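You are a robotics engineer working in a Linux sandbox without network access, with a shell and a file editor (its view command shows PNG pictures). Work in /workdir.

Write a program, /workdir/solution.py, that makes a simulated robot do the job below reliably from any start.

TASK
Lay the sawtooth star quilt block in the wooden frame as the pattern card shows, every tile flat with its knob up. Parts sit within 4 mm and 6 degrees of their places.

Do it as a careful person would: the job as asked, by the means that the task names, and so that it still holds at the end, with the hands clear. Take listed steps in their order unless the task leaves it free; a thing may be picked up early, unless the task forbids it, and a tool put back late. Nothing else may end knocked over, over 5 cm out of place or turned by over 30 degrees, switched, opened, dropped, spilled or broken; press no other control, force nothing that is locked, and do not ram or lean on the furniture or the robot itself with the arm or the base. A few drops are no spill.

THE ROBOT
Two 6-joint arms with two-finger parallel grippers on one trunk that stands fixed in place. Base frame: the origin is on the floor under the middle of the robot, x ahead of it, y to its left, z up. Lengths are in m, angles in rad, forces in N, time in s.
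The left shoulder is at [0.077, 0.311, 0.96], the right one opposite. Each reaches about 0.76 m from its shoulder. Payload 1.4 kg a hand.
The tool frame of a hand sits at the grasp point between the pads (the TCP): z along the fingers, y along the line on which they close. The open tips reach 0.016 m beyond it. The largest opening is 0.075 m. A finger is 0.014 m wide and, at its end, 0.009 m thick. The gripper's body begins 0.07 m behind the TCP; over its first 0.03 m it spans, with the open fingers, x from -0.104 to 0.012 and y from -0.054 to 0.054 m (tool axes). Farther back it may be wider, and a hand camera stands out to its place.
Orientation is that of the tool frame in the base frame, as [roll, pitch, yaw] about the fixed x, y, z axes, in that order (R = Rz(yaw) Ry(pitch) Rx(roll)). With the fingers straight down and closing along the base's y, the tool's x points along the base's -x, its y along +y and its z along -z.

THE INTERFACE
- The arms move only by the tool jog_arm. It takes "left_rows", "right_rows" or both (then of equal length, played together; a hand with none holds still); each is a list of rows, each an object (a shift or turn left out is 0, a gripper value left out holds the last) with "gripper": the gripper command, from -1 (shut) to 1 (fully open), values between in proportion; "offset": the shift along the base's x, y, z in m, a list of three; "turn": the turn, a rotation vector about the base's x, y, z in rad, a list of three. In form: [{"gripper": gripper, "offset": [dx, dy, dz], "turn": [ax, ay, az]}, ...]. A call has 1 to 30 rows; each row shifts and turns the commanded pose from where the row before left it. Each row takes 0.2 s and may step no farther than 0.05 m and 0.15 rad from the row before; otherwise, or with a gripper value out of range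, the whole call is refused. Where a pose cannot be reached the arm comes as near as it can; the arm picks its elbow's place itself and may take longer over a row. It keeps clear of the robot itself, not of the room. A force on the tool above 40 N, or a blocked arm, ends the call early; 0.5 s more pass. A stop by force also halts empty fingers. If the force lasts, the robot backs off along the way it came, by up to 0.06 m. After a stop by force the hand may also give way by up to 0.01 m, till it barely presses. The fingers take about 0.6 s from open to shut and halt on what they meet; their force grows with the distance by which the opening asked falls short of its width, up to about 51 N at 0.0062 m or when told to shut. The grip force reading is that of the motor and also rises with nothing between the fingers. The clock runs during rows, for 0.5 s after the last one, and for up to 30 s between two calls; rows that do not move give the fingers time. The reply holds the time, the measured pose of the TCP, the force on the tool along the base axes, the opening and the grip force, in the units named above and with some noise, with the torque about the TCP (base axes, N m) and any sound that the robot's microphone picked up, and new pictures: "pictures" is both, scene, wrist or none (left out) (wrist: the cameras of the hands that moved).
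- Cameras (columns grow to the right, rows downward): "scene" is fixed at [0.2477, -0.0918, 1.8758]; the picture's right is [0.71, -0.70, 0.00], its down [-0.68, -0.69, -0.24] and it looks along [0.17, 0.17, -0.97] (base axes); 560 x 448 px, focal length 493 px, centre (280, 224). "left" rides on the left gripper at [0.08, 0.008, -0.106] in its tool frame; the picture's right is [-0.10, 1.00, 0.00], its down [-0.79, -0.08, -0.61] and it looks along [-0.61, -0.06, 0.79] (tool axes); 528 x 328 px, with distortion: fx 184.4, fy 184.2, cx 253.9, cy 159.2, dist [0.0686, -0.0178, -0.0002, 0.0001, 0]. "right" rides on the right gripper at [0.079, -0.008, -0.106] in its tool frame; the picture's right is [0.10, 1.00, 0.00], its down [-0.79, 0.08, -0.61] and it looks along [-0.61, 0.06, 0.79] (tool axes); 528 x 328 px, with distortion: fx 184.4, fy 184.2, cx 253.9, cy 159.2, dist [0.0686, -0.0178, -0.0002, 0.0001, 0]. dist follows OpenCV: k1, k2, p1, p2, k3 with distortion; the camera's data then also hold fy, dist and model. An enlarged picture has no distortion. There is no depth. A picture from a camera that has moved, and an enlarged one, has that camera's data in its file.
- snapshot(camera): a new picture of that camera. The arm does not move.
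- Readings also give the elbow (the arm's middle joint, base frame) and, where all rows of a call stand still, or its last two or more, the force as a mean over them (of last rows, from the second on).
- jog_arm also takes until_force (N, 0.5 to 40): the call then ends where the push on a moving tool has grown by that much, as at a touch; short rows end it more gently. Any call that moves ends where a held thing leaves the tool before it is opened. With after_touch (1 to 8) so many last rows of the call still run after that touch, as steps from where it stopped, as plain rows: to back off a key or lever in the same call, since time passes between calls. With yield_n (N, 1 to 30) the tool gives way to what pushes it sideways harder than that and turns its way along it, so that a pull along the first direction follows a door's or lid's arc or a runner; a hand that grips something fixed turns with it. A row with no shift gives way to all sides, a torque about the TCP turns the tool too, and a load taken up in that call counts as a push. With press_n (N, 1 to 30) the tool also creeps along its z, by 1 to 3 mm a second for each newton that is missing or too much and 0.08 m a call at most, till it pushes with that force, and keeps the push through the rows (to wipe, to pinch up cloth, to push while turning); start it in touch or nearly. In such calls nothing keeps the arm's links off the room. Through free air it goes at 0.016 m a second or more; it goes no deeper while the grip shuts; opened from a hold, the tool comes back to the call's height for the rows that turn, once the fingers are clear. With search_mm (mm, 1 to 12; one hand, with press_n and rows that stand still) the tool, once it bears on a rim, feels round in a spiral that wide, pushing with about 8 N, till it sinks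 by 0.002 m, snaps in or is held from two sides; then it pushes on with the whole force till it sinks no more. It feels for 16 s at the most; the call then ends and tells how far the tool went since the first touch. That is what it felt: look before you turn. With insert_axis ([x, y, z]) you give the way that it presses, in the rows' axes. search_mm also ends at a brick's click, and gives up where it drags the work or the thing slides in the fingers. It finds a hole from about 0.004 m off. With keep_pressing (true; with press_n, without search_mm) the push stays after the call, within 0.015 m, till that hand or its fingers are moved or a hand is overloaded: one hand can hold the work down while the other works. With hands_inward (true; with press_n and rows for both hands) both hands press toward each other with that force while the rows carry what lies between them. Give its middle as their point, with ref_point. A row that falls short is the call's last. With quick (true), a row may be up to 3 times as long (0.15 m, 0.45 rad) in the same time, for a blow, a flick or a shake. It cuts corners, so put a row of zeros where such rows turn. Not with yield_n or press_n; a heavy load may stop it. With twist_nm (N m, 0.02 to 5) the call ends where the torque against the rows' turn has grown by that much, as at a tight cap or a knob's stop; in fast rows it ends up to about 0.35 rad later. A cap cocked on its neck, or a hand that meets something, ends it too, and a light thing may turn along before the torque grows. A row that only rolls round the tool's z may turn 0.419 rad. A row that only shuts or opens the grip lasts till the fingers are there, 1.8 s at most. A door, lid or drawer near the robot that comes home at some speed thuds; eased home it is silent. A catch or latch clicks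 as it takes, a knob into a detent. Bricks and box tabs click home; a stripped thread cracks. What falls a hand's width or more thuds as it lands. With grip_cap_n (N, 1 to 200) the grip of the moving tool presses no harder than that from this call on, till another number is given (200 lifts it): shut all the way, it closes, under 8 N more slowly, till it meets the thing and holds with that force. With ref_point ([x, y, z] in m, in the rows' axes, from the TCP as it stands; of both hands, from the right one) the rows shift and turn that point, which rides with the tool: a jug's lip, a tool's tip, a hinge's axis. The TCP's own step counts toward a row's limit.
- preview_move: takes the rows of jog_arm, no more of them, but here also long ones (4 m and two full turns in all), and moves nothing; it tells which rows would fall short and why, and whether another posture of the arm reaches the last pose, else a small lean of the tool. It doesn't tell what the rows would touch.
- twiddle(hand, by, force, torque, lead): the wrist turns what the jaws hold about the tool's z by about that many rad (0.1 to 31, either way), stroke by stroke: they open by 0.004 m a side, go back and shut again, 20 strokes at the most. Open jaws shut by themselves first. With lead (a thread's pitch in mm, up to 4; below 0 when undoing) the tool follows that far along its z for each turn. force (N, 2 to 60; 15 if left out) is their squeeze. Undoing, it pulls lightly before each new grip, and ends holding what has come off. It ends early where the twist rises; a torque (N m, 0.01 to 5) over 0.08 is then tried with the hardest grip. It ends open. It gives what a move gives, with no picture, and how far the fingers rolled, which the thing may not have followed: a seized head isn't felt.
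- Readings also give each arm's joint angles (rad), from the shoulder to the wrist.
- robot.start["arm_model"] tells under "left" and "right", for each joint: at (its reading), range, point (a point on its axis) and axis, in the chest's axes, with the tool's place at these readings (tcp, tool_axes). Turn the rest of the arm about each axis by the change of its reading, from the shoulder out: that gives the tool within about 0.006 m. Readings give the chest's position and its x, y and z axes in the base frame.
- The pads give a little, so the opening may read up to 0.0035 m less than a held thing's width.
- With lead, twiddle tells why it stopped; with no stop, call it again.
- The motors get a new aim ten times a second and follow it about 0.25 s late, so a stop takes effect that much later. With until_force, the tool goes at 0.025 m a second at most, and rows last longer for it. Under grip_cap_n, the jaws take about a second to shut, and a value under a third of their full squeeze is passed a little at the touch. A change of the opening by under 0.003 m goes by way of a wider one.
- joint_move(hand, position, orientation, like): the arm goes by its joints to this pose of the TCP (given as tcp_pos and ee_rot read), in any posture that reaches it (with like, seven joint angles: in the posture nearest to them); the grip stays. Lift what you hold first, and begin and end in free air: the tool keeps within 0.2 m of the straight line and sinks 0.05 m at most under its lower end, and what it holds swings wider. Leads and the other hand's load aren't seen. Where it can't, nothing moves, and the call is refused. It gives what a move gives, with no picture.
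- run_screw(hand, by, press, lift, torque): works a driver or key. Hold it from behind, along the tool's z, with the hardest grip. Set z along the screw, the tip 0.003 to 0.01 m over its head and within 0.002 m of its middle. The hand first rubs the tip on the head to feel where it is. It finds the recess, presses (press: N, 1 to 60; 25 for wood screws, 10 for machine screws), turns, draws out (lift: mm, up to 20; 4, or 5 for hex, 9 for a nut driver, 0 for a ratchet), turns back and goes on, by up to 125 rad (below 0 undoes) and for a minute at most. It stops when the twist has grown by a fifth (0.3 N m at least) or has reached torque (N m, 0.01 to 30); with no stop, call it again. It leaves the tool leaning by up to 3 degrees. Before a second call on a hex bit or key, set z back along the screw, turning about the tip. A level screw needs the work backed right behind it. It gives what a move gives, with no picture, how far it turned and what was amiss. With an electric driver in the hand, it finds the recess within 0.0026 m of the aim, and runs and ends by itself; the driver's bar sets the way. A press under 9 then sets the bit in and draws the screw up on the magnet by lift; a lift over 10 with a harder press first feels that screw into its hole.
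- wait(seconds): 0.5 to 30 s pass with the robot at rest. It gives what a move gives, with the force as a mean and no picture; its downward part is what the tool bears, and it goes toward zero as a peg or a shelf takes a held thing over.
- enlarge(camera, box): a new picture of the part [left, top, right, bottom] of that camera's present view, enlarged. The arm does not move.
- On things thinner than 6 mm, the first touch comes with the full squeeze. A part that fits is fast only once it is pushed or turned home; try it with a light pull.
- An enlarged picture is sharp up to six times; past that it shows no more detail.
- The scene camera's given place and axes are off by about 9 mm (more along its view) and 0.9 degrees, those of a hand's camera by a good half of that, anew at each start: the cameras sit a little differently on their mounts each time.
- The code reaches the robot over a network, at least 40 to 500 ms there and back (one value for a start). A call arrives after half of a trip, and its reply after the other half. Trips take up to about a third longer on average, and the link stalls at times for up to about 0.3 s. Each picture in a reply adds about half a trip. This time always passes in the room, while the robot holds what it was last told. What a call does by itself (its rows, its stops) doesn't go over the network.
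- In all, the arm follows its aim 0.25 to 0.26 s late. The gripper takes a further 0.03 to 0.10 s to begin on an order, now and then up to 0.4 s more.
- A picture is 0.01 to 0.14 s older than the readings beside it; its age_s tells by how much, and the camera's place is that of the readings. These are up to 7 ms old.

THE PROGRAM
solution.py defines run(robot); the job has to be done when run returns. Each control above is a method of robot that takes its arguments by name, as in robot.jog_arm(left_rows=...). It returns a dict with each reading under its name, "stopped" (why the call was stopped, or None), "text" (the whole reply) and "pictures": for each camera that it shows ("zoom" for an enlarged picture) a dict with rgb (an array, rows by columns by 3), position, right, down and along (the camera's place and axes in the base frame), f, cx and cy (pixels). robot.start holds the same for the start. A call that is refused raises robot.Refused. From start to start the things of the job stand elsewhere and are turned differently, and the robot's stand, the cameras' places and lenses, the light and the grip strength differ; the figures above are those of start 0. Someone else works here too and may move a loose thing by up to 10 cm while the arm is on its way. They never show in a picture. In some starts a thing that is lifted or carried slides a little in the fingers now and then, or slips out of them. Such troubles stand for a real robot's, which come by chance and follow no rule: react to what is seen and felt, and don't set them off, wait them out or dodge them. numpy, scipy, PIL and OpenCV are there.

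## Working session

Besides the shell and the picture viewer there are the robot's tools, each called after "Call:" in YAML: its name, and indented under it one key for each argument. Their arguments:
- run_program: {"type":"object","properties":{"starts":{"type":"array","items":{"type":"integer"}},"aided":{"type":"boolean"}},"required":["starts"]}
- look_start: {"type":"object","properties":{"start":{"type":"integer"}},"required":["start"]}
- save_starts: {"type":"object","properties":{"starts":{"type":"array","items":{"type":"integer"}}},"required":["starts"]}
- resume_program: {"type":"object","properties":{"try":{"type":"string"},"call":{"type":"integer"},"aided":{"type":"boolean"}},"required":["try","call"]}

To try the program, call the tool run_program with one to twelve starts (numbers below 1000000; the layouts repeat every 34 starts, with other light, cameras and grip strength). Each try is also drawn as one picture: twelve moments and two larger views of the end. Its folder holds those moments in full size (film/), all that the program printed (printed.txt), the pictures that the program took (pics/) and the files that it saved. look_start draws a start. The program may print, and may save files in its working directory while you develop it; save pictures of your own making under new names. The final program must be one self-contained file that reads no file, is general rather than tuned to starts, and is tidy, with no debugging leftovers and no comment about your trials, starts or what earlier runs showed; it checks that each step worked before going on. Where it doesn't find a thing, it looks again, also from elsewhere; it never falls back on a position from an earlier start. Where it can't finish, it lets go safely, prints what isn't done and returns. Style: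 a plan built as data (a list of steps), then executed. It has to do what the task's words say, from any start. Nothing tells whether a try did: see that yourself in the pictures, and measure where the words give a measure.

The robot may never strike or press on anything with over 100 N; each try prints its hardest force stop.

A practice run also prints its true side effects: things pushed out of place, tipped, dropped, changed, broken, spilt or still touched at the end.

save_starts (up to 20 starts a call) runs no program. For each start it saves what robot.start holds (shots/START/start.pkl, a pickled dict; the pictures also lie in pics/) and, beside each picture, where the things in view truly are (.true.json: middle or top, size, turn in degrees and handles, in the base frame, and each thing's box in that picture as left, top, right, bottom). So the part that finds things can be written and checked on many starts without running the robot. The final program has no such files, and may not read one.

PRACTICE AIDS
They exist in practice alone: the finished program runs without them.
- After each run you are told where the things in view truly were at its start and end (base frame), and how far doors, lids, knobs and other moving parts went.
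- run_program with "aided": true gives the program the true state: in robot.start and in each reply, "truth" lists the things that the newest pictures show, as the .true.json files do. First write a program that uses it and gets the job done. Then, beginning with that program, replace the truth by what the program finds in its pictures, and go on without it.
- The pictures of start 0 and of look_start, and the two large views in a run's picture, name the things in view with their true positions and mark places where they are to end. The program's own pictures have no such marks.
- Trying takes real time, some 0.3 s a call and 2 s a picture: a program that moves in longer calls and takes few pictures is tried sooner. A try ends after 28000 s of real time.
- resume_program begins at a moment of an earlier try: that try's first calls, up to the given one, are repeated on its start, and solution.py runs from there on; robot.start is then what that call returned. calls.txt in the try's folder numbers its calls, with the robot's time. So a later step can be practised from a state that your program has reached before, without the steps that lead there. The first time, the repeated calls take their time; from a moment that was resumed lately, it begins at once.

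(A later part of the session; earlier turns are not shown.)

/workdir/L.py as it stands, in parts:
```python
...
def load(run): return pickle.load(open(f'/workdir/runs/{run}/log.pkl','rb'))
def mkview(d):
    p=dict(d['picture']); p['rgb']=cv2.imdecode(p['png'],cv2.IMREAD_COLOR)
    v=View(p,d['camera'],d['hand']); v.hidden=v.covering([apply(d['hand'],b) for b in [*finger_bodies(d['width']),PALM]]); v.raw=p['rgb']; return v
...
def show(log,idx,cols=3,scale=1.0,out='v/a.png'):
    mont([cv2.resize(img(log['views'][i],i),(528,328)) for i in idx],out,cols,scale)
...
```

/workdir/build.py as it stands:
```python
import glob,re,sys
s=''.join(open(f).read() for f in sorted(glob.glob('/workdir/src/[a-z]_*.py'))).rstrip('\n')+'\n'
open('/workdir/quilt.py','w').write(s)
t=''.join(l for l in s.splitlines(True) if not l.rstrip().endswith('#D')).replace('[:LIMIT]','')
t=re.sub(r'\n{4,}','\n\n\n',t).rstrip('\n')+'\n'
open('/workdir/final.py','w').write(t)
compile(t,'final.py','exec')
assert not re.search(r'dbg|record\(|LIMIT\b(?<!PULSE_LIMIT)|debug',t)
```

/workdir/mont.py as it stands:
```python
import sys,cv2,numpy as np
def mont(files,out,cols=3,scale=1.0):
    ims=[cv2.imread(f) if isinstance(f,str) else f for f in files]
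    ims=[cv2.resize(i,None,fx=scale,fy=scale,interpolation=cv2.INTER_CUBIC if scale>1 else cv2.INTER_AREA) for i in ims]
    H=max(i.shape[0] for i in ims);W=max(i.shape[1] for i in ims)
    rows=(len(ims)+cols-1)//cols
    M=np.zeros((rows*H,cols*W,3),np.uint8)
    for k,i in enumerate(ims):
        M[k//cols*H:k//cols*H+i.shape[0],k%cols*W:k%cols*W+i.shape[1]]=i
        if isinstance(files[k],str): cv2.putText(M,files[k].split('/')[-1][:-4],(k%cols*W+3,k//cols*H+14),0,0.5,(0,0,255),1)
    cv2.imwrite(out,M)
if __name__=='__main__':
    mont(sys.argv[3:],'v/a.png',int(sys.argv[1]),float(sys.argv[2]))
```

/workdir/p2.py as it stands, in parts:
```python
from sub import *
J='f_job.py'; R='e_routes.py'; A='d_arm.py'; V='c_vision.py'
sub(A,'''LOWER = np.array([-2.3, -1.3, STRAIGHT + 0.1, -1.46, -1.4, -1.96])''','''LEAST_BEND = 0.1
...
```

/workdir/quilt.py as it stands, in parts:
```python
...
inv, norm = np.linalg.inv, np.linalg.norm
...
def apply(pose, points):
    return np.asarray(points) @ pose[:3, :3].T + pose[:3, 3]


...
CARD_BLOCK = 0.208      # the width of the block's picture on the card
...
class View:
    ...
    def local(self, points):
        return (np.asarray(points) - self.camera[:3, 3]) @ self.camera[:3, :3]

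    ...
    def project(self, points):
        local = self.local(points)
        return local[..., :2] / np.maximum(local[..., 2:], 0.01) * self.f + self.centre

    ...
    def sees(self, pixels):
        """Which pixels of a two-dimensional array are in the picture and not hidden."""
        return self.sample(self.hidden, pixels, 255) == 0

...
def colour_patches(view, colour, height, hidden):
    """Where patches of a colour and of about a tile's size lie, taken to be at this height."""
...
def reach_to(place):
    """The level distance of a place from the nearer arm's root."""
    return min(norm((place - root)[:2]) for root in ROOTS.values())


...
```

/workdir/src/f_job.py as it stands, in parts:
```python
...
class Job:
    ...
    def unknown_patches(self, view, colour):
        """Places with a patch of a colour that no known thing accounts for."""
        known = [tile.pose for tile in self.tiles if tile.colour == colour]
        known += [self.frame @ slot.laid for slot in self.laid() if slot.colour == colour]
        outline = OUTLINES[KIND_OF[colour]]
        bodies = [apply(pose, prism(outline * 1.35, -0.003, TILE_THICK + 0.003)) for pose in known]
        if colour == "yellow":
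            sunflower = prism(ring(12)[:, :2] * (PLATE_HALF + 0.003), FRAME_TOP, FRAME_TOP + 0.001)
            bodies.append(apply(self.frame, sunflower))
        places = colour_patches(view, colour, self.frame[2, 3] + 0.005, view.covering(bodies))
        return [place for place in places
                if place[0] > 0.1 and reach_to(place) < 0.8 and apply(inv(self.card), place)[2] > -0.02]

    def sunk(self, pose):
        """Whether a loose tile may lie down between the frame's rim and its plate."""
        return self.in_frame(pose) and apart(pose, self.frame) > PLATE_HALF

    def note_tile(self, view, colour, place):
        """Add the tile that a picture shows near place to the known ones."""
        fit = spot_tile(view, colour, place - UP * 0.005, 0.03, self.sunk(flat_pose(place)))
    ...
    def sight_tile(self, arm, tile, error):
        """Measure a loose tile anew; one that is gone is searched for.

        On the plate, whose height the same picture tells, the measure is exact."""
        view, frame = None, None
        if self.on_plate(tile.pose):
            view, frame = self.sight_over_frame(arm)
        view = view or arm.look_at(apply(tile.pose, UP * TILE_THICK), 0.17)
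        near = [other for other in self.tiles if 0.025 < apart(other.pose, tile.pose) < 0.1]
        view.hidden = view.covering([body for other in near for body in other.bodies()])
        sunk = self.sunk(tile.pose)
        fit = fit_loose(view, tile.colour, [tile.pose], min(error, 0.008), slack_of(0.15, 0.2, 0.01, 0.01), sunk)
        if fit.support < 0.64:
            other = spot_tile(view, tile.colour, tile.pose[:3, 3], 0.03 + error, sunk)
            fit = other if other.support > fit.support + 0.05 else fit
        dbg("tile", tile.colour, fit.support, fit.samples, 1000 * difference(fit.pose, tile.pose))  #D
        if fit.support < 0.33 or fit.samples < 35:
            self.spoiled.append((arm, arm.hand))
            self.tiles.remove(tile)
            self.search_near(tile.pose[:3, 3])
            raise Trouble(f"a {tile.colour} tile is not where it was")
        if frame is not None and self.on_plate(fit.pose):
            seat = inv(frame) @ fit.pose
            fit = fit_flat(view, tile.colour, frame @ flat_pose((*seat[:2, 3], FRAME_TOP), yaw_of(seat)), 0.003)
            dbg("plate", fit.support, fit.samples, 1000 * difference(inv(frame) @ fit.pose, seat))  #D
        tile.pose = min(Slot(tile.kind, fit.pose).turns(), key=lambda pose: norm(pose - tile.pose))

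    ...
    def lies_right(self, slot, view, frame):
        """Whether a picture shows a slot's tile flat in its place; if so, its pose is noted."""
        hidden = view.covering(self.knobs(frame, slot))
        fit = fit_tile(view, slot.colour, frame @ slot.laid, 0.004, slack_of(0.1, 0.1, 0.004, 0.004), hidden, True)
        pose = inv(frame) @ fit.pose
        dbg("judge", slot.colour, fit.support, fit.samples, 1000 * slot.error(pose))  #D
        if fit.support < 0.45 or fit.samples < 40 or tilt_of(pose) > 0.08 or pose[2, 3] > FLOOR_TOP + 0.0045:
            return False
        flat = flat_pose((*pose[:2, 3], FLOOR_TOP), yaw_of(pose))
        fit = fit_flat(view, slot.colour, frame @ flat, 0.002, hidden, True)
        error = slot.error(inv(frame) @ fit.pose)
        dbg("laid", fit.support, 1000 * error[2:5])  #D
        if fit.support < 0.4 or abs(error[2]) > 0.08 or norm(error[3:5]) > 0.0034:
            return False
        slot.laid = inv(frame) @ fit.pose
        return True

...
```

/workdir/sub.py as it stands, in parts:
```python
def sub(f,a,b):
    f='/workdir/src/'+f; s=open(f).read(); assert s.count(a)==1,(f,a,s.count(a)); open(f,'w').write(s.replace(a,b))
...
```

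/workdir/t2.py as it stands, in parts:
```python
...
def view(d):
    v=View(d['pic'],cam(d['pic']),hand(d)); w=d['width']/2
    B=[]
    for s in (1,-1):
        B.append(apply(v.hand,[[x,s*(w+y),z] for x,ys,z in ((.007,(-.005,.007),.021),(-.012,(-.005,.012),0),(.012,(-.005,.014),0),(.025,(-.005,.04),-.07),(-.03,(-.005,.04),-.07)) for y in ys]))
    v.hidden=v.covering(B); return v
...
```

Call:
run_program:
  starts: [66,84,34,37,39,41]

```text
start 66: the program ran to its end; ended at 1197 s after 862 calls; force stops 0; side effects: none; picture: runs/032_start66/film.png
truly, at the start (base frame, m): quilt block frame middle [0.37, 0.01, 0.755], turned -90.0 degrees; square tile middle [0.346, 0.355, 0.759], turned 5.0 degrees; square tile middle [0.469, -0.15, 0.76], turned -8.0 degrees; square tile middle [0.492, 0.313, 0.76], turned 66.0 degrees; square tile middle [0.558, -0.153, 0.758], turned 102.0 degrees; large triangle tile middle [0.563, 0.141, 0.757], turned 104.0 degrees; large triangle tile middle [0.268, -0.351, 0.755], turned 149.0 degrees; large triangle tile middle [0.593, -0.062, 0.752], turned 89.0 degrees; large triangle tile middle [0.541, -0.29, 0.76], turned -152.0 degrees; small triangle tile middle [0.285, 0.162, 0.76], turned -80.0 degrees; small triangle tile middle [0.36, -0.162, 0.76], turned 10.0 degrees; small triangle tile middle [0.264, 0.294, 0.76], turned 178.0 degrees; small triangle tile middle [0.434, -0.337, 0.759], turned 26.0 degrees; small triangle tile middle [0.214, -0.155, 0.758], turned 73.0 degrees; small triangle tile middle [0.578, 0.285, 0.751], turned 154.0 degrees; small triangle tile middle [0.612, 0.047, 0.752], turned -172.0 degrees
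truly, at the end (base frame, m): quilt block frame middle [0.37, 0.01, 0.755], turned -90.0 degrees; square tile middle [0.302, -0.058, 0.766], turned -90.0 degrees; square tile middle [0.439, 0.078, 0.766], turned 0.0 degrees; square tile middle [0.302, 0.078, 0.766], turned 0.0 degrees; square tile middle [0.438, -0.059, 0.766], turned 90.0 degrees; large triangle tile middle [0.302, 0.009, 0.766], turned -90.0 degrees; large triangle tile middle [0.439, 0.009, 0.766], turned 90.0 degrees; large triangle tile middle [0.37, -0.058, 0.766], turned 0.0 degrees; large triangle tile middle [0.37, 0.078, 0.766], turned 180.0 degrees; small triangle tile middle [0.394, 0.078, 0.766], turned -179.0 degrees; small triangle tile middle [0.303, 0.034, 0.766], turned -90.0 degrees; small triangle tile middle [0.437, -0.015, 0.766], turned 90.0 degrees; small triangle tile middle [0.346, -0.057, 0.766], turned 0.0 degrees; small triangle tile middle [0.303, -0.014, 0.766], turned -88.0 degrees; small triangle tile middle [0.346, 0.077, 0.766], turned 180.0 degrees; small triangle tile middle [0.393, -0.057, 0.766], turned 0.0 degrees
The block is laid.

start 84: the program ran to its end; ended at 1637 s after 900 calls; force stops 0; side effects: none; picture: runs/032_start84/film.png
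truly, at the start (base frame, m): quilt block frame middle [0.37, -0.04, 0.755], turned -90.0 degrees; square tile middle [0.286, 0.191, 0.76], turned -94.0 degrees; square tile middle [0.369, -0.227, 0.76], turned 141.0 degrees; square tile middle [0.528, -0.081, 0.76], turned 121.0 degrees; square tile middle [0.564, -0.176, 0.757], turned -122.0 degrees; large triangle tile middle [0.288, 0.341, 0.754], turned -84.0 degrees; large triangle tile middle [0.239, -0.342, 0.76], turned 150.0 degrees; large triangle tile middle [0.609, 0.126, 0.752], turned 111.0 degrees; large triangle tile middle [0.616, -0.362, 0.752], turned -116.0 degrees; small triangle tile middle [0.416, 0.222, 0.76], turned 159.0 degrees; small triangle tile middle [0.196, 0.001, 0.752], turned -146.0 degrees; small triangle tile middle [0.637, 0.236, 0.752], turned 90.0 degrees; small triangle tile middle [0.338, -0.315, 0.76], turned -160.0 degrees; small triangle tile middle [0.252, -0.215, 0.76], turned 18.0 degrees; small triangle tile middle [0.472, 0.12, 0.76], turned 148.0 degrees; small triangle tile middle [0.384, -0.399, 0.757], turned 120.0 degrees
truly, at the end (base frame, m): quilt block frame middle [0.37, -0.041, 0.755], turned -90.0 degrees; square tile middle [0.302, 0.028, 0.766], turned -180.0 degrees; square tile middle [0.439, 0.028, 0.766], turned 180.0 degrees; square tile middle [0.302, -0.109, 0.766], turned 90.0 degrees; square tile middle [0.438, -0.109, 0.766], turned -90.0 degrees; large triangle tile middle [0.37, 0.027, 0.766], turned 180.0 degrees; large triangle tile middle [0.438, -0.041, 0.766], turned 90.0 degrees; large triangle tile middle [0.371, -0.107, 0.766], turned 0.0 degrees; large triangle tile middle [0.302, -0.041, 0.766], turned -90.0 degrees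; small triangle tile middle [0.394, 0.026, 0.766], turned 180.0 degrees; small triangle tile middle [0.303, -0.017, 0.766], turned -90.0 degrees; small triangle tile middle [0.347, -0.108, 0.766], turned 0.0 degrees; small triangle tile middle [0.437, -0.064, 0.766], turned 89.0 degrees; small triangle tile middle [0.347, 0.026, 0.766], turned -179.0 degrees; small triangle tile middle [0.303, -0.064, 0.766], turned -88.0 degrees; small triangle tile middle [0.438, -0.017, 0.766], turned 89.0 degrees
Trying again: the right arm was stopped: stopped in row 1 (right hand): the held thing left the tool; the commanded pose is now the measured one.
Trying again: the right arm was stopped: stopped in row 9 (right hand): the held thing left the tool; the commanded pose is now the measured one.
Trying again: the yellow tile has slid in the fingers.
The block is laid.

start 34: the program ran to its end; ended at 1077 s after 845 calls; force stops 0; side effects: none; picture: runs/032_start34/film.png
truly, at the start (base frame, m): quilt block frame middle [0.42, 0.06, 0.755], turned -90.0 degrees; square tile middle [0.402, 0.397, 0.76], turned 10.0 degrees; square tile middle [0.395, -0.123, 0.76], turned -106.0 degrees; square tile middle [0.652, 0.231, 0.752], turned 115.0 degrees; square tile middle [0.678, -0.104, 0.752], turned -46.0 degrees; large triangle tile middle [0.588, 0.434, 0.754], turned -72.0 degrees; large triangle tile middle [0.315, -0.288, 0.759], turned -79.0 degrees; large triangle tile middle [0.532, 0.246, 0.76], turned -107.0 degrees; large triangle tile middle [0.567, -0.236, 0.76], turned -93.0 degrees; small triangle tile middle [0.309, 0.403, 0.76], turned -18.0 degrees; small triangle tile middle [0.643, -0.014, 0.752], turned 152.0 degrees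; small triangle tile middle [0.406, 0.311, 0.76], turned 2.0 degrees; small triangle tile middle [0.496, -0.199, 0.76], turned -58.0 degrees; small triangle tile middle [0.485, -0.108, 0.76], turned -175.0 degrees; small triangle tile middle [0.647, 0.337, 0.752], turned -71.0 degrees; small triangle tile middle [0.44, -0.327, 0.752], turned -37.0 degrees
truly, at the end (base frame, m): quilt block frame middle [0.42, 0.06, 0.755], turned -90.0 degrees; square tile middle [0.488, 0.128, 0.766], turned 0.0 degrees; square tile middle [0.352, 0.127, 0.766], turned -90.0 degrees; square tile middle [0.352, -0.008, 0.766], turned 90.0 degrees; square tile middle [0.489, -0.008, 0.766], turned 0.0 degrees; large triangle tile middle [0.353, 0.06, 0.766], turned -90.0 degrees; large triangle tile middle [0.422, 0.127, 0.766], turned 180.0 degrees; large triangle tile middle [0.489, 0.059, 0.766], turned 90.0 degrees; large triangle tile middle [0.421, -0.007, 0.766], turned 0.0 degrees; small triangle tile middle [0.444, 0.127, 0.766], turned 180.0 degrees; small triangle tile middle [0.397, -0.007, 0.766], turned -1.0 degrees; small triangle tile middle [0.487, 0.036, 0.766], turned 90.0 degrees; small triangle tile middle [0.353, 0.083, 0.766], turned -89.0 degrees; small triangle tile middle [0.353, 0.036, 0.766], turned -90.0 degrees; small triangle tile middle [0.445, -0.008, 0.766], turned 0.0 degrees; small triangle tile middle [0.488, 0.084, 0.766], turned 89.0 degrees
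The block is laid.

start 37: the program ran to its end; ended at 1224 s after 971 calls; force stops 0; side effects: none; picture: runs/032_start37/film.png
truly, at the start (base frame, m): quilt block frame middle [0.42, 0.01, 0.755], turned -90.0 degrees; square tile middle [0.394, 0.272, 0.76], turned -165.0 degrees; square tile middle [0.461, -0.265, 0.76], turned -90.0 degrees; square tile middle [0.474, 0.374, 0.756], turned 69.0 degrees; square tile middle [0.662, -0.321, 0.752], turned 21.0 degrees; large triangle tile middle [0.605, 0.082, 0.759], turned -178.0 degrees; large triangle tile middle [0.257, -0.213, 0.755], turned 132.0 degrees; large triangle tile middle [0.64, 0.201, 0.752], turned 110.0 degrees; large triangle tile middle [0.551, -0.265, 0.76], turned 94.0 degrees; small triangle tile middle [0.364, 0.38, 0.752], turned 65.0 degrees; small triangle tile middle [0.394, -0.202, 0.76], turned -17.0 degrees; small triangle tile middle [0.297, 0.32, 0.76], turned 96.0 degrees; small triangle tile middle [0.481, -0.345, 0.755], turned -21.0 degrees; small triangle tile middle [0.525, -0.171, 0.76], turned 112.0 degrees; small triangle tile middle [0.568, 0.376, 0.752], turned 175.0 degrees; small triangle tile middle [0.651, -0.191, 0.752], turned 126.0 degrees
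truly, at the end (base frame, m): quilt block frame middle [0.42, 0.01, 0.755], turned -90.0 degrees; square tile middle [0.352, -0.059, 0.766], turned 180.0 degrees; square tile middle [0.489, 0.078, 0.766], turned 0.0 degrees; square tile middle [0.352, 0.078, 0.766], turned 0.0 degrees; square tile middle [0.752, -0.295, 0.752], turned 21.0 degrees; large triangle tile middle [0.422, -0.058, 0.766], turned 0.0 degrees; large triangle tile middle [0.42, 0.078, 0.766], turned 180.0 degrees; large triangle tile middle [0.353, 0.009, 0.766], turned -90.0 degrees; large triangle tile middle [0.488, 0.01, 0.766], turned 90.0 degrees; small triangle tile middle [0.353, 0.033, 0.766], turned -90.0 degrees; small triangle tile middle [0.488, -0.015, 0.766], turned 89.0 degrees; small triangle tile middle [0.398, -0.058, 0.766], turned -1.0 degrees; small triangle tile middle [0.444, 0.076, 0.766], turned -180.0 degrees; small triangle tile middle [0.397, 0.077, 0.766], turned -179.0 degrees; small triangle tile middle [0.488, 0.033, 0.766], turned 89.0 degrees; small triangle tile middle [0.353, -0.014, 0.766], turned -90.0 degrees
Trying again: a green tile is not where it was.
Trying again: no green tile was found that a hand can get at.
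Trying again: no green tile was found that a hand can get at.
Not laid: green square.

start 39: the program ran to its end; ended at 1297 s after 886 calls; force stops 0; side effects: none; picture: runs/032_start39/film.png
truly, at the start (base frame, m): quilt block frame middle [0.37, -0.09, 0.755], turned -90.0 degrees; square tile middle [0.274, 0.122, 0.76], turned 127.0 degrees; square tile middle [0.542, -0.157, 0.76], turned 111.0 degrees; square tile middle [0.602, 0.052, 0.752], turned -19.0 degrees; square tile middle [0.249, -0.38, 0.76], turned 135.0 degrees; large triangle tile middle [0.552, -0.077, 0.76], turned 153.0 degrees; large triangle tile middle [0.387, -0.267, 0.76], turned -21.0 degrees; large triangle tile middle [0.53, 0.271, 0.757], turned 87.0 degrees; large triangle tile middle [0.501, -0.365, 0.76], turned 94.0 degrees; small triangle tile middle [0.276, 0.335, 0.752], turned -144.0 degrees; small triangle tile middle [0.615, -0.345, 0.752], turned 3.0 degrees; small triangle tile middle [0.274, 0.244, 0.76], turned -146.0 degrees; small triangle tile middle [0.634, -0.428, 0.752], turned 38.0 degrees; small triangle tile middle [0.434, -0.413, 0.76], turned 174.0 degrees; small triangle tile middle [0.362, 0.08, 0.76], turned 160.0 degrees; small triangle tile middle [0.32, -0.47, 0.752], turned -90.0 degrees
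truly, at the end (base frame, m): quilt block frame middle [0.37, -0.09, 0.755], turned -90.0 degrees; square tile middle [0.439, -0.022, 0.766], turned 90.0 degrees; square tile middle [0.302, -0.157, 0.766], turned 90.0 degrees; square tile middle [0.438, -0.158, 0.766], turned -90.0 degrees; square tile middle [0.302, -0.022, 0.766], turned -90.0 degrees; large triangle tile middle [0.37, -0.157, 0.766], turned 0.0 degrees; large triangle tile middle [0.438, -0.09, 0.766], turned 90.0 degrees; large triangle tile middle [0.303, -0.089, 0.766], turned -90.0 degrees; large triangle tile middle [0.371, -0.022, 0.766], turned -180.0 degrees; small triangle tile middle [0.303, -0.066, 0.766], turned -90.0 degrees; small triangle tile middle [0.437, -0.114, 0.766], turned 90.0 degrees; small triangle tile middle [0.394, -0.023, 0.766], turned -180.0 degrees; small triangle tile middle [0.346, -0.156, 0.766], turned 0.0 degrees; small triangle tile middle [0.346, -0.023, 0.766], turned 180.0 degrees; small triangle tile middle [0.303, -0.113, 0.766], turned -89.0 degrees; small triangle tile middle [0.438, -0.066, 0.766], turned 88.0 degrees
Trying again: a red tile is not where it was.
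The block is laid.

start 41: the program ran to its end; ended at 1125 s after 917 calls; force stops 0; side effects: none; picture: runs/032_start41/film.png
truly, at the start (base frame, m): quilt block frame middle [0.42, -0.04, 0.755], turned -90.0 degrees; square tile middle [0.298, 0.119, 0.76], turned -116.0 degrees; square tile middle [0.446, -0.286, 0.76], turned -83.0 degrees; square tile middle [0.364, 0.327, 0.756], turned 48.0 degrees; square tile middle [0.652, -0.209, 0.752], turned -128.0 degrees; large triangle tile middle [0.506, 0.236, 0.76], turned 175.0 degrees; large triangle tile middle [0.354, -0.309, 0.76], turned 26.0 degrees; large triangle tile middle [0.524, 0.333, 0.754], turned -104.0 degrees; large triangle tile middle [0.598, -0.373, 0.76], turned -40.0 degrees; small triangle tile middle [0.287, 0.234, 0.76], turned 145.0 degrees; small triangle tile middle [0.342, -0.225, 0.76], turned -101.0 degrees; small triangle tile middle [0.278, 0.314, 0.758], turned 65.0 degrees; small triangle tile middle [0.485, -0.408, 0.752], turned 151.0 degrees; small triangle tile middle [0.27, -0.221, 0.76], turned -53.0 degrees; small triangle tile middle [0.412, 0.13, 0.76], turned 160.0 degrees; small triangle tile middle [0.413, -0.197, 0.76], turned -31.0 degrees
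truly, at the end (base frame, m): quilt block frame middle [0.42, -0.04, 0.755], turned -90.0 degrees; square tile middle [0.352, 0.028, 0.766], turned -90.0 degrees; square tile middle [0.488, 0.028, 0.766], turned 0.0 degrees; square tile middle [0.352, -0.108, 0.766], turned 0.0 degrees; square tile middle [0.488, -0.108, 0.766], turned -90.0 degrees; large triangle tile middle [0.352, -0.041, 0.766], turned -90.0 degrees; large triangle tile middle [0.487, -0.04, 0.766], turned 90.0 degrees; large triangle tile middle [0.42, 0.027, 0.766], turned 180.0 degrees; large triangle tile middle [0.421, -0.107, 0.766], turned 0.0 degrees; small triangle tile middle [0.353, -0.016, 0.766], turned -90.0 degrees; small triangle tile middle [0.444, 0.027, 0.766], turned -180.0 degrees; small triangle tile middle [0.396, -0.106, 0.766], turned 0.0 degrees; small triangle tile middle [0.486, -0.064, 0.766], turned 90.0 degrees; small triangle tile middle [0.396, 0.028, 0.766], turned -180.0 degrees; small triangle tile middle [0.353, -0.063, 0.766], turned -89.0 degrees; small triangle tile middle [0.487, -0.016, 0.766], turned 89.0 degrees
The block is laid.
```

```bash
cd /workdir && awk '$1>60 && $1<900' runs/032_start37/dbg.txt | grep -E "spot|shove|SHOVED|TROUBLE|missing|card|tile green|choose green" | cut -c1-130 | head -60
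```

```text
  64.6 v13 spot yellow 0.833 128 [289.43 313.82 746.99] 1.354 5.982
  64.6 v13 spot yellow 0.715 142 [352.91 378.63 739.23] 0.967 -25.713
  64.6 v14 spot green 0.802 160 [394.53 274.6  744.93] 0.670 14.099
  64.6 v15 spot green 0.731 160 [475.55 374.   741.91] 8.614 69.062
  64.6 v16 spot red 0.744 136 [558.08 369.22 738.28] 0.768 -5.479
  64.6 v16 spot red 0.730 94 [634.57 301.   737.58] 3.029 -12.736
  64.6 v17 spot blue 0.854 157 [643.23 202.62 734.41] 0.479 108.997
  70.9 v19 spot blue 0.811 169 [603.57  90.54 743.42] 10.425 -177.758
  75.1 v21 spot red 0.832 119 [ 517.46 -164.5   747.98] 0.463 -68.143
  75.1 v21 spot red 0.693 117 [ 642.51 -187.61  740.42] 0.922 -53.797
  75.1 v21 spot blue 0.848 157 [ 559.49 -265.05  746.79] 0.262 93.656
  75.1 v22 spot green 0.887 133 [ 465.04 -263.49  747.  ] 0.047 -0.309
  75.1 v22 spot yellow 0.848 104 [ 392.6  -187.91  748.24] 1.595 -106.817
  75.1 v23 spot yellow 0.576 100 [ 478.88 -320.65  751.96] 25.509 30.828
  81.8 v25 spot blue 0.693 123 [ 264.92 -208.2   747.07] 13.868 132.697
  91.1 v27 spot green 0.204 107 [ 408.65 -514.68  753.27] 43.029 39.028
  91.1 v28 spot green 0.846 153 [ 662.52 -328.5   740.38] 1.174 20.237
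  91.1 v28 choose green [67.75 67.75] 2.970 right green [ 465.04 -263.49  747.  ]
  96.5 v29 tile green 0.776 110 [-7.13 -1.25  5.18 -1.93 -4.    1.25]
  98.3 v30 tile green 0.743 115 [-11.11  -4.72  -4.42   0.08  -0.84  -0.78]
 102.6 v31 tile green 0.753 113 [ 4.89 -4.96 -0.76  0.43  0.66  0.5 ]
 115.6 v33 tile green 0.721 139 [ 6.07 -6.9  21.59  0.29  0.05 -0.37]
 115.6 v33 choose green [67.75 67.75] 0.601 left green [422.3    9.53 764.54]
 127.0 v34 tile green 0.810 135 [-4.54  0.08  1.03  1.2  -2.19 -1.43]
 128.9 v35 tile green 0.737 138 [-11.94   1.93  -2.14  -0.52  -0.26  -0.49]
 130.6 v36 tile green 0.763 137 [-9.79 -2.24 -0.19  0.34  0.97  1.04]
 160.4 v44 choose green [-67.75  67.75] 2.751 left green [475.55 374.   741.91]
 165.3 v45 tile green 0.815 160 [-1.53 -8.22  6.5  -0.01 -0.35  2.32]
 167.1 v46 tile green 0.718 150 [-5.56 -2.89 -0.56 -0.07 -0.9  -1.01]
 168.8 v47 tile green 0.664 145 [ 6.48  4.39 -0.47  0.43  0.67  1.23]
 181.3 v49 tile green 0.784 160 [-11.45  -3.34   9.73  -0.3    0.     0.62]
 181.3 v49 choose green [-67.75  67.75] 0.135 left green [422.44  10.46 764.48]
 184.2 v50 tile green 0.796 160 [-6.79 -2.08  1.18 -0.07  0.22 -1.19]
 185.9 v51 tile green 0.750 149 [-9.75  0.2  -2.29 -0.15  0.24 -0.64]
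 187.7 v52 tile green 0.705 145 [-7.35  2.67 -4.36 -0.2  -0.6   1.14]
 208.4 v58 choose green [-67.75 -67.75] 2.763 left green [394.53 274.6  744.93]
 212.5 v59 tile green 0.794 158 [ -5.21 -12.9   10.23  -0.68  -0.93   1.37]
 214.1 v60 tile green 0.768 148 [-3.41 -2.22  2.46  0.16  0.27 -0.28]
 218.3 v61 tile green 0.812 146 [ 1.88 -1.73 -2.1   0.18  0.41  0.43]
 232.8 v63 tile green 0.779 160 [-5.01 -0.61 -2.27  0.67 -0.7   1.07]
 232.8 v63 choose green [-67.75 -67.75] 0.134 left green [422.68   8.84 762.59]
 236.0 v64 tile green 0.811 160 [-4.3   1.16  0.44  0.18  0.85 -1.4 ]
 237.9 v65 tile green 0.788 150 [-8.64  2.49 -2.95 -0.59 -0.25 -0.75]
 242.3 v66 tile green 0.793 147 [-9.03 -2.63  0.93  0.2   0.13  0.88]
 270.8 v74 choose green [ 67.75 -67.75] 4.727 right green [ 662.52 -328.5   740.38]
 282.2 v75 tile green 0.304 92 [ 579.53 -208.1   635.89   22.53   23.42   38.49]
 286.1 v76 missing [1, 0, 0, 0]
 312.6 v82 spot green 0.175 107 [ 412.66 -516.22  750.62] 42.823 39.802
 312.6 v82 spot green 0.222 107 [ 414.02 -517.38  748.94] 42.875 39.910
 317.4 v83 missing [1, 0, 0, 0]
 317.4 v83 TROUBLE a green tile is not where it was
 343.6 v89 spot green 0.198 107 [ 408.13 -512.02  756.23] 42.887 40.323
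 343.6 v89 spot green 0.197 107 [ 408.59 -512.44  755.66] 42.909 40.369
 352.4 v92 spot green 0.152 140 [ 383.7  -475.51  776.05] 16.894 93.666
 352.4 v92 spot green 0.172 133 [ 382.53 -474.5   783.11] 27.759 4.839
 356.8 v94 spot green 0.134 135 [ 387.56 -476.02  781.12] 30.446 1.760
 365.0 v97 spot green 0.329 61 [ 404.44 -490.25  752.97] 6.920 6.398
 397.4 v105 missing [1, 0, 0, 0]
 397.4 v105 TROUBLE no green tile was found that a hand can get at
 420.2 v111 spot green 0.186 107 [ 413.33 -516.55  749.16] 42.853 40.177
```

```bash
cd /workdir && python3 - <<'E'
from L import *
np.set_printoptions(precision=3)
log=load('032_start37'); T=np.array([.752,-.295,.749]); idx=[]
for i in range(74,106):
    d=log['views'][i]; v=mkview(d); p=v.project(T); 
    if v.local(T)[2]>0 and 0<p[0]<v.rgb.shape[1] and 0<p[1]<v.rgb.shape[0]:
        P=[q for q in colour_patches(v,'green',.75,v.hidden) if norm(q-T)<.06]
        print(i,d['side'],p.round(),'dist %.2f'%norm(v.local(T)),'hidden',not v.sees(p[None,None])[0,0],P); idx.append(i)
show(log,idx[:6],3,0.9)
E
grep -h " card " runs/032_start37/dbg.txt runs/032_start3[49]/dbg.txt runs/031*/dbg.txt | cut -c1-120
```

```text
75 right [303. 272.] dist 0.26 hidden False [array([ 0.735, -0.308,  0.75 ])]
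76 right [264. 113.] dist 0.41 hidden False [array([ 0.748, -0.3  ,  0.75 ])]
77 left [ 90. 213.] dist 0.88 hidden False [array([ 0.743, -0.273,  0.75 ])]
78 left [ 15. 161.] dist 0.78 hidden False [array([ 0.749, -0.275,  0.75 ])]
79 left [195. 154.] dist 0.60 hidden True []
80 left [296. 218.] dist 0.75 hidden False [array([ 0.753, -0.289,  0.75 ])]
81 right [240. 200.] dist 0.63 hidden False [array([ 0.747, -0.295,  0.75 ])]
83 right [254. 140.] dist 0.45 hidden False [array([ 0.747, -0.297,  0.75 ])]
84 left [ 88. 213.] dist 0.89 hidden False [array([ 0.744, -0.272,  0.75 ])]
85 left [ 15. 161.] dist 0.78 hidden False [array([ 0.748, -0.275,  0.75 ])]
86 left [195. 154.] dist 0.60 hidden True []
87 left [296. 217.] dist 0.75 hidden False [array([ 0.75 , -0.287,  0.75 ])]
88 right [239. 200.] dist 0.63 hidden False [array([ 0.747, -0.295,  0.75 ])]
90 right [254. 139.] dist 0.45 hidden False [array([ 0.748, -0.297,  0.75 ])]
91 right [445. 185.] dist 0.65 hidden False [array([ 0.729, -0.304,  0.75 ])]
93 right [379. 146.] dist 0.54 hidden False [array([ 0.739, -0.304,  0.75 ])]
95 right [372.  95.] dist 0.41 hidden False [array([ 0.742, -0.304,  0.75 ])]
96 right [109. 203.] dist 0.65 hidden False [array([ 0.742, -0.293,  0.75 ])]
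98 right [166. 165.] dist 0.53 hidden False [array([ 0.745, -0.3  ,  0.75 ])]
99 right [175.  82.] dist 0.38 hidden False [array([ 0.749, -0.297,  0.75 ])]
100 left [224. 263.] dist 0.84 hidden True []
101 left [145. 209.] dist 0.74 hidden True []
102 left [ 93. 137.] dist 0.68 hidden False [array([ 0.753, -0.283,  0.75 ])]
  56.1 v11 card [ 0.79 -0.05  0.88] [-0.86  0.07  0.51] [ 0.37 -0.2   1.07] ['g', 'g', 'g', 'g', 'r', 'r', 'r', 'r', 'y'
  56.9 v11 card [0.81 0.1  0.87] [-0.87 -0.03  0.5 ] [ 0.37 -0.16  1.07] ['g', 'g', 'g', 'g', 'r', 'r', 'r', 'r', 'y', '
  66.8 v11 card [ 0.75 -0.2   0.88] [-0.87  0.01  0.5 ] [ 0.33 -0.19  1.14] ['g', 'g', 'g', 'g', 'r', 'r', 'r', 'r', 'y'
  61.3 v11 card [ 0.85 -0.15  0.87] [-0.87 -0.01  0.5 ] [ 0.38 -0.15  1.06] ['g', 'g', 'g', 'g', 'r', 'r', 'r', 'r', 'y'
  56.8 v11 card [ 0.88 -0.21  0.88] [-0.88  0.03  0.48] [ 0.44 -0.19  1.06] ['g', 'g', 'g', 'g', 'r', 'r', 'r', 'r', 'y'
  63.9 v11 card [ 0.74 -0.05  0.87] [-0.86 -0.02  0.5 ] [ 0.32 -0.2   1.07] ['g', 'g', 'g', 'g', 'r', 'r', 'r', 'r', 'y'
  63.5 v14 card [ 0.9  -0.14  0.88] [-0.87  0.01  0.5 ] [ 0.43 -0.2   1.07] ['g', 'g', 'g', 'g', 'r', 'r', 'r', 'r', 'y'
```

View /workdir/v/a.png

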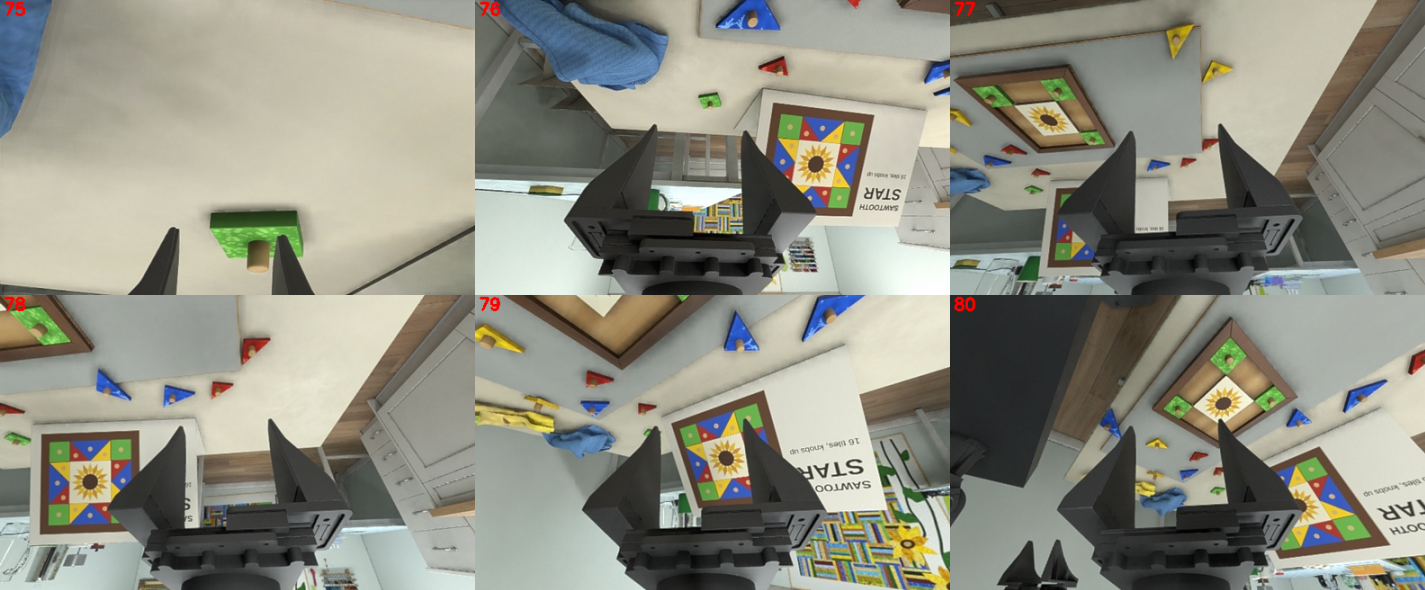

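```bash
cd /workdir && python3 - <<'E'
from sub import *
sub('f_job.py','''        return [place for place in places
                if place[0] > 0.1 and reach_to(place) < 0.8 and apply(inv(self.card), place)[2] > -0.02]
''','''        return [place for place in places
                if place[0] > 0.1 and reach_to(place) < 0.8 and not self.printed(view, place)]

    def printed(self, view, place):
        """Whether what a picture shows at a place on the table is in truth the block on the card."""
        eye, spot = view.eye(self.card), apply(inv(self.card), place)
        crossing = eye + (spot - eye) * eye[2] / max(eye[2] - spot[2], 0.01)
        return spot[2] < -0.02 and abs(crossing[:2]).max() < 0.65 * CARD_BLOCK
''')
sub('f_job.py','fit.support < 0.33 or','fit.support < 0.4 or')
E
python3 build.py; grep -E "TROUBLE|STOP|choose|missing|upright|shove " runs/032_start84/dbg.txt | awk '/TROUBLE/{c=6} c-->0' | cut -c1-140 | head -40
```

```text
 833.8 v150 TROUBLE the right arm was stopped: stopped in row 1 (right hand): the held thing left the tool; the commanded pose is now the me
 843.0 v152 missing [0, 0, 0, 0]
 843.0 v152 choose yellow [ 58.34 -32.18] 2.590 right yellow [ 345.55 -318.99  748.24]
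 873.6 v157 choose yellow [ 58.34 -32.18] 0.066 right yellow [367.29 -40.84 762.48]
 901.0 v161 STOP right stopped in row 9 (right hand): the held thing left the tool; the commanded pose is now the measured one [] [ 0.63  0.
 901.0 v161 TROUBLE the right arm was stopped: stopped in row 9 (right hand): the held thing left the tool; the commanded pose is now the me
 910.1 v162 missing [0, 0, 1, 0]
 914.6 v163 choose yellow [ 58.34 -32.18] 0.060 right yellow [372.39 -38.27 762.34]
 966.7 v173 choose yellow [32.18 58.34] 3.085 left yellow [420.78 213.58 744.91]
1000.7 v177 choose yellow [32.18 58.34] 0.137 left yellow [366.24 -38.74 761.07]
1050.5 v186 choose yellow [-58.34  32.18] 3.438 left yellow [206.05   5.12 738.5 ]
1114.0 v197 TROUBLE the yellow tile has slid in the fingers
1127.9 v199 choose yellow [-58.34  32.18] 0.133 left yellow [365.88 -42.03 762.61]
1172.9 v208 choose yellow [-32.18 -58.34] 3.626 left yellow [626.09 230.63 737.09]
1206.7 v213 choose yellow [-32.18 -58.34] 0.312 right yellow [367.34 -40.33 762.76]
1257.5 v221 choose blue [71.43  0.  ] 2.888 right blue [ 240.57 -342.26  747.34]
1288.4 v226 choose blue [71.43  0.  ] 0.132 right blue [367.8  -41.75 762.76]
```

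```bash
cd /workdir && awk 'length>120' final.py; cp quilt.py solution.py; cp -r src src_ctx12b; df -h /workdir | tail -1
```

```text
/dev/vda        252G  7.0G   75G   9% /
```

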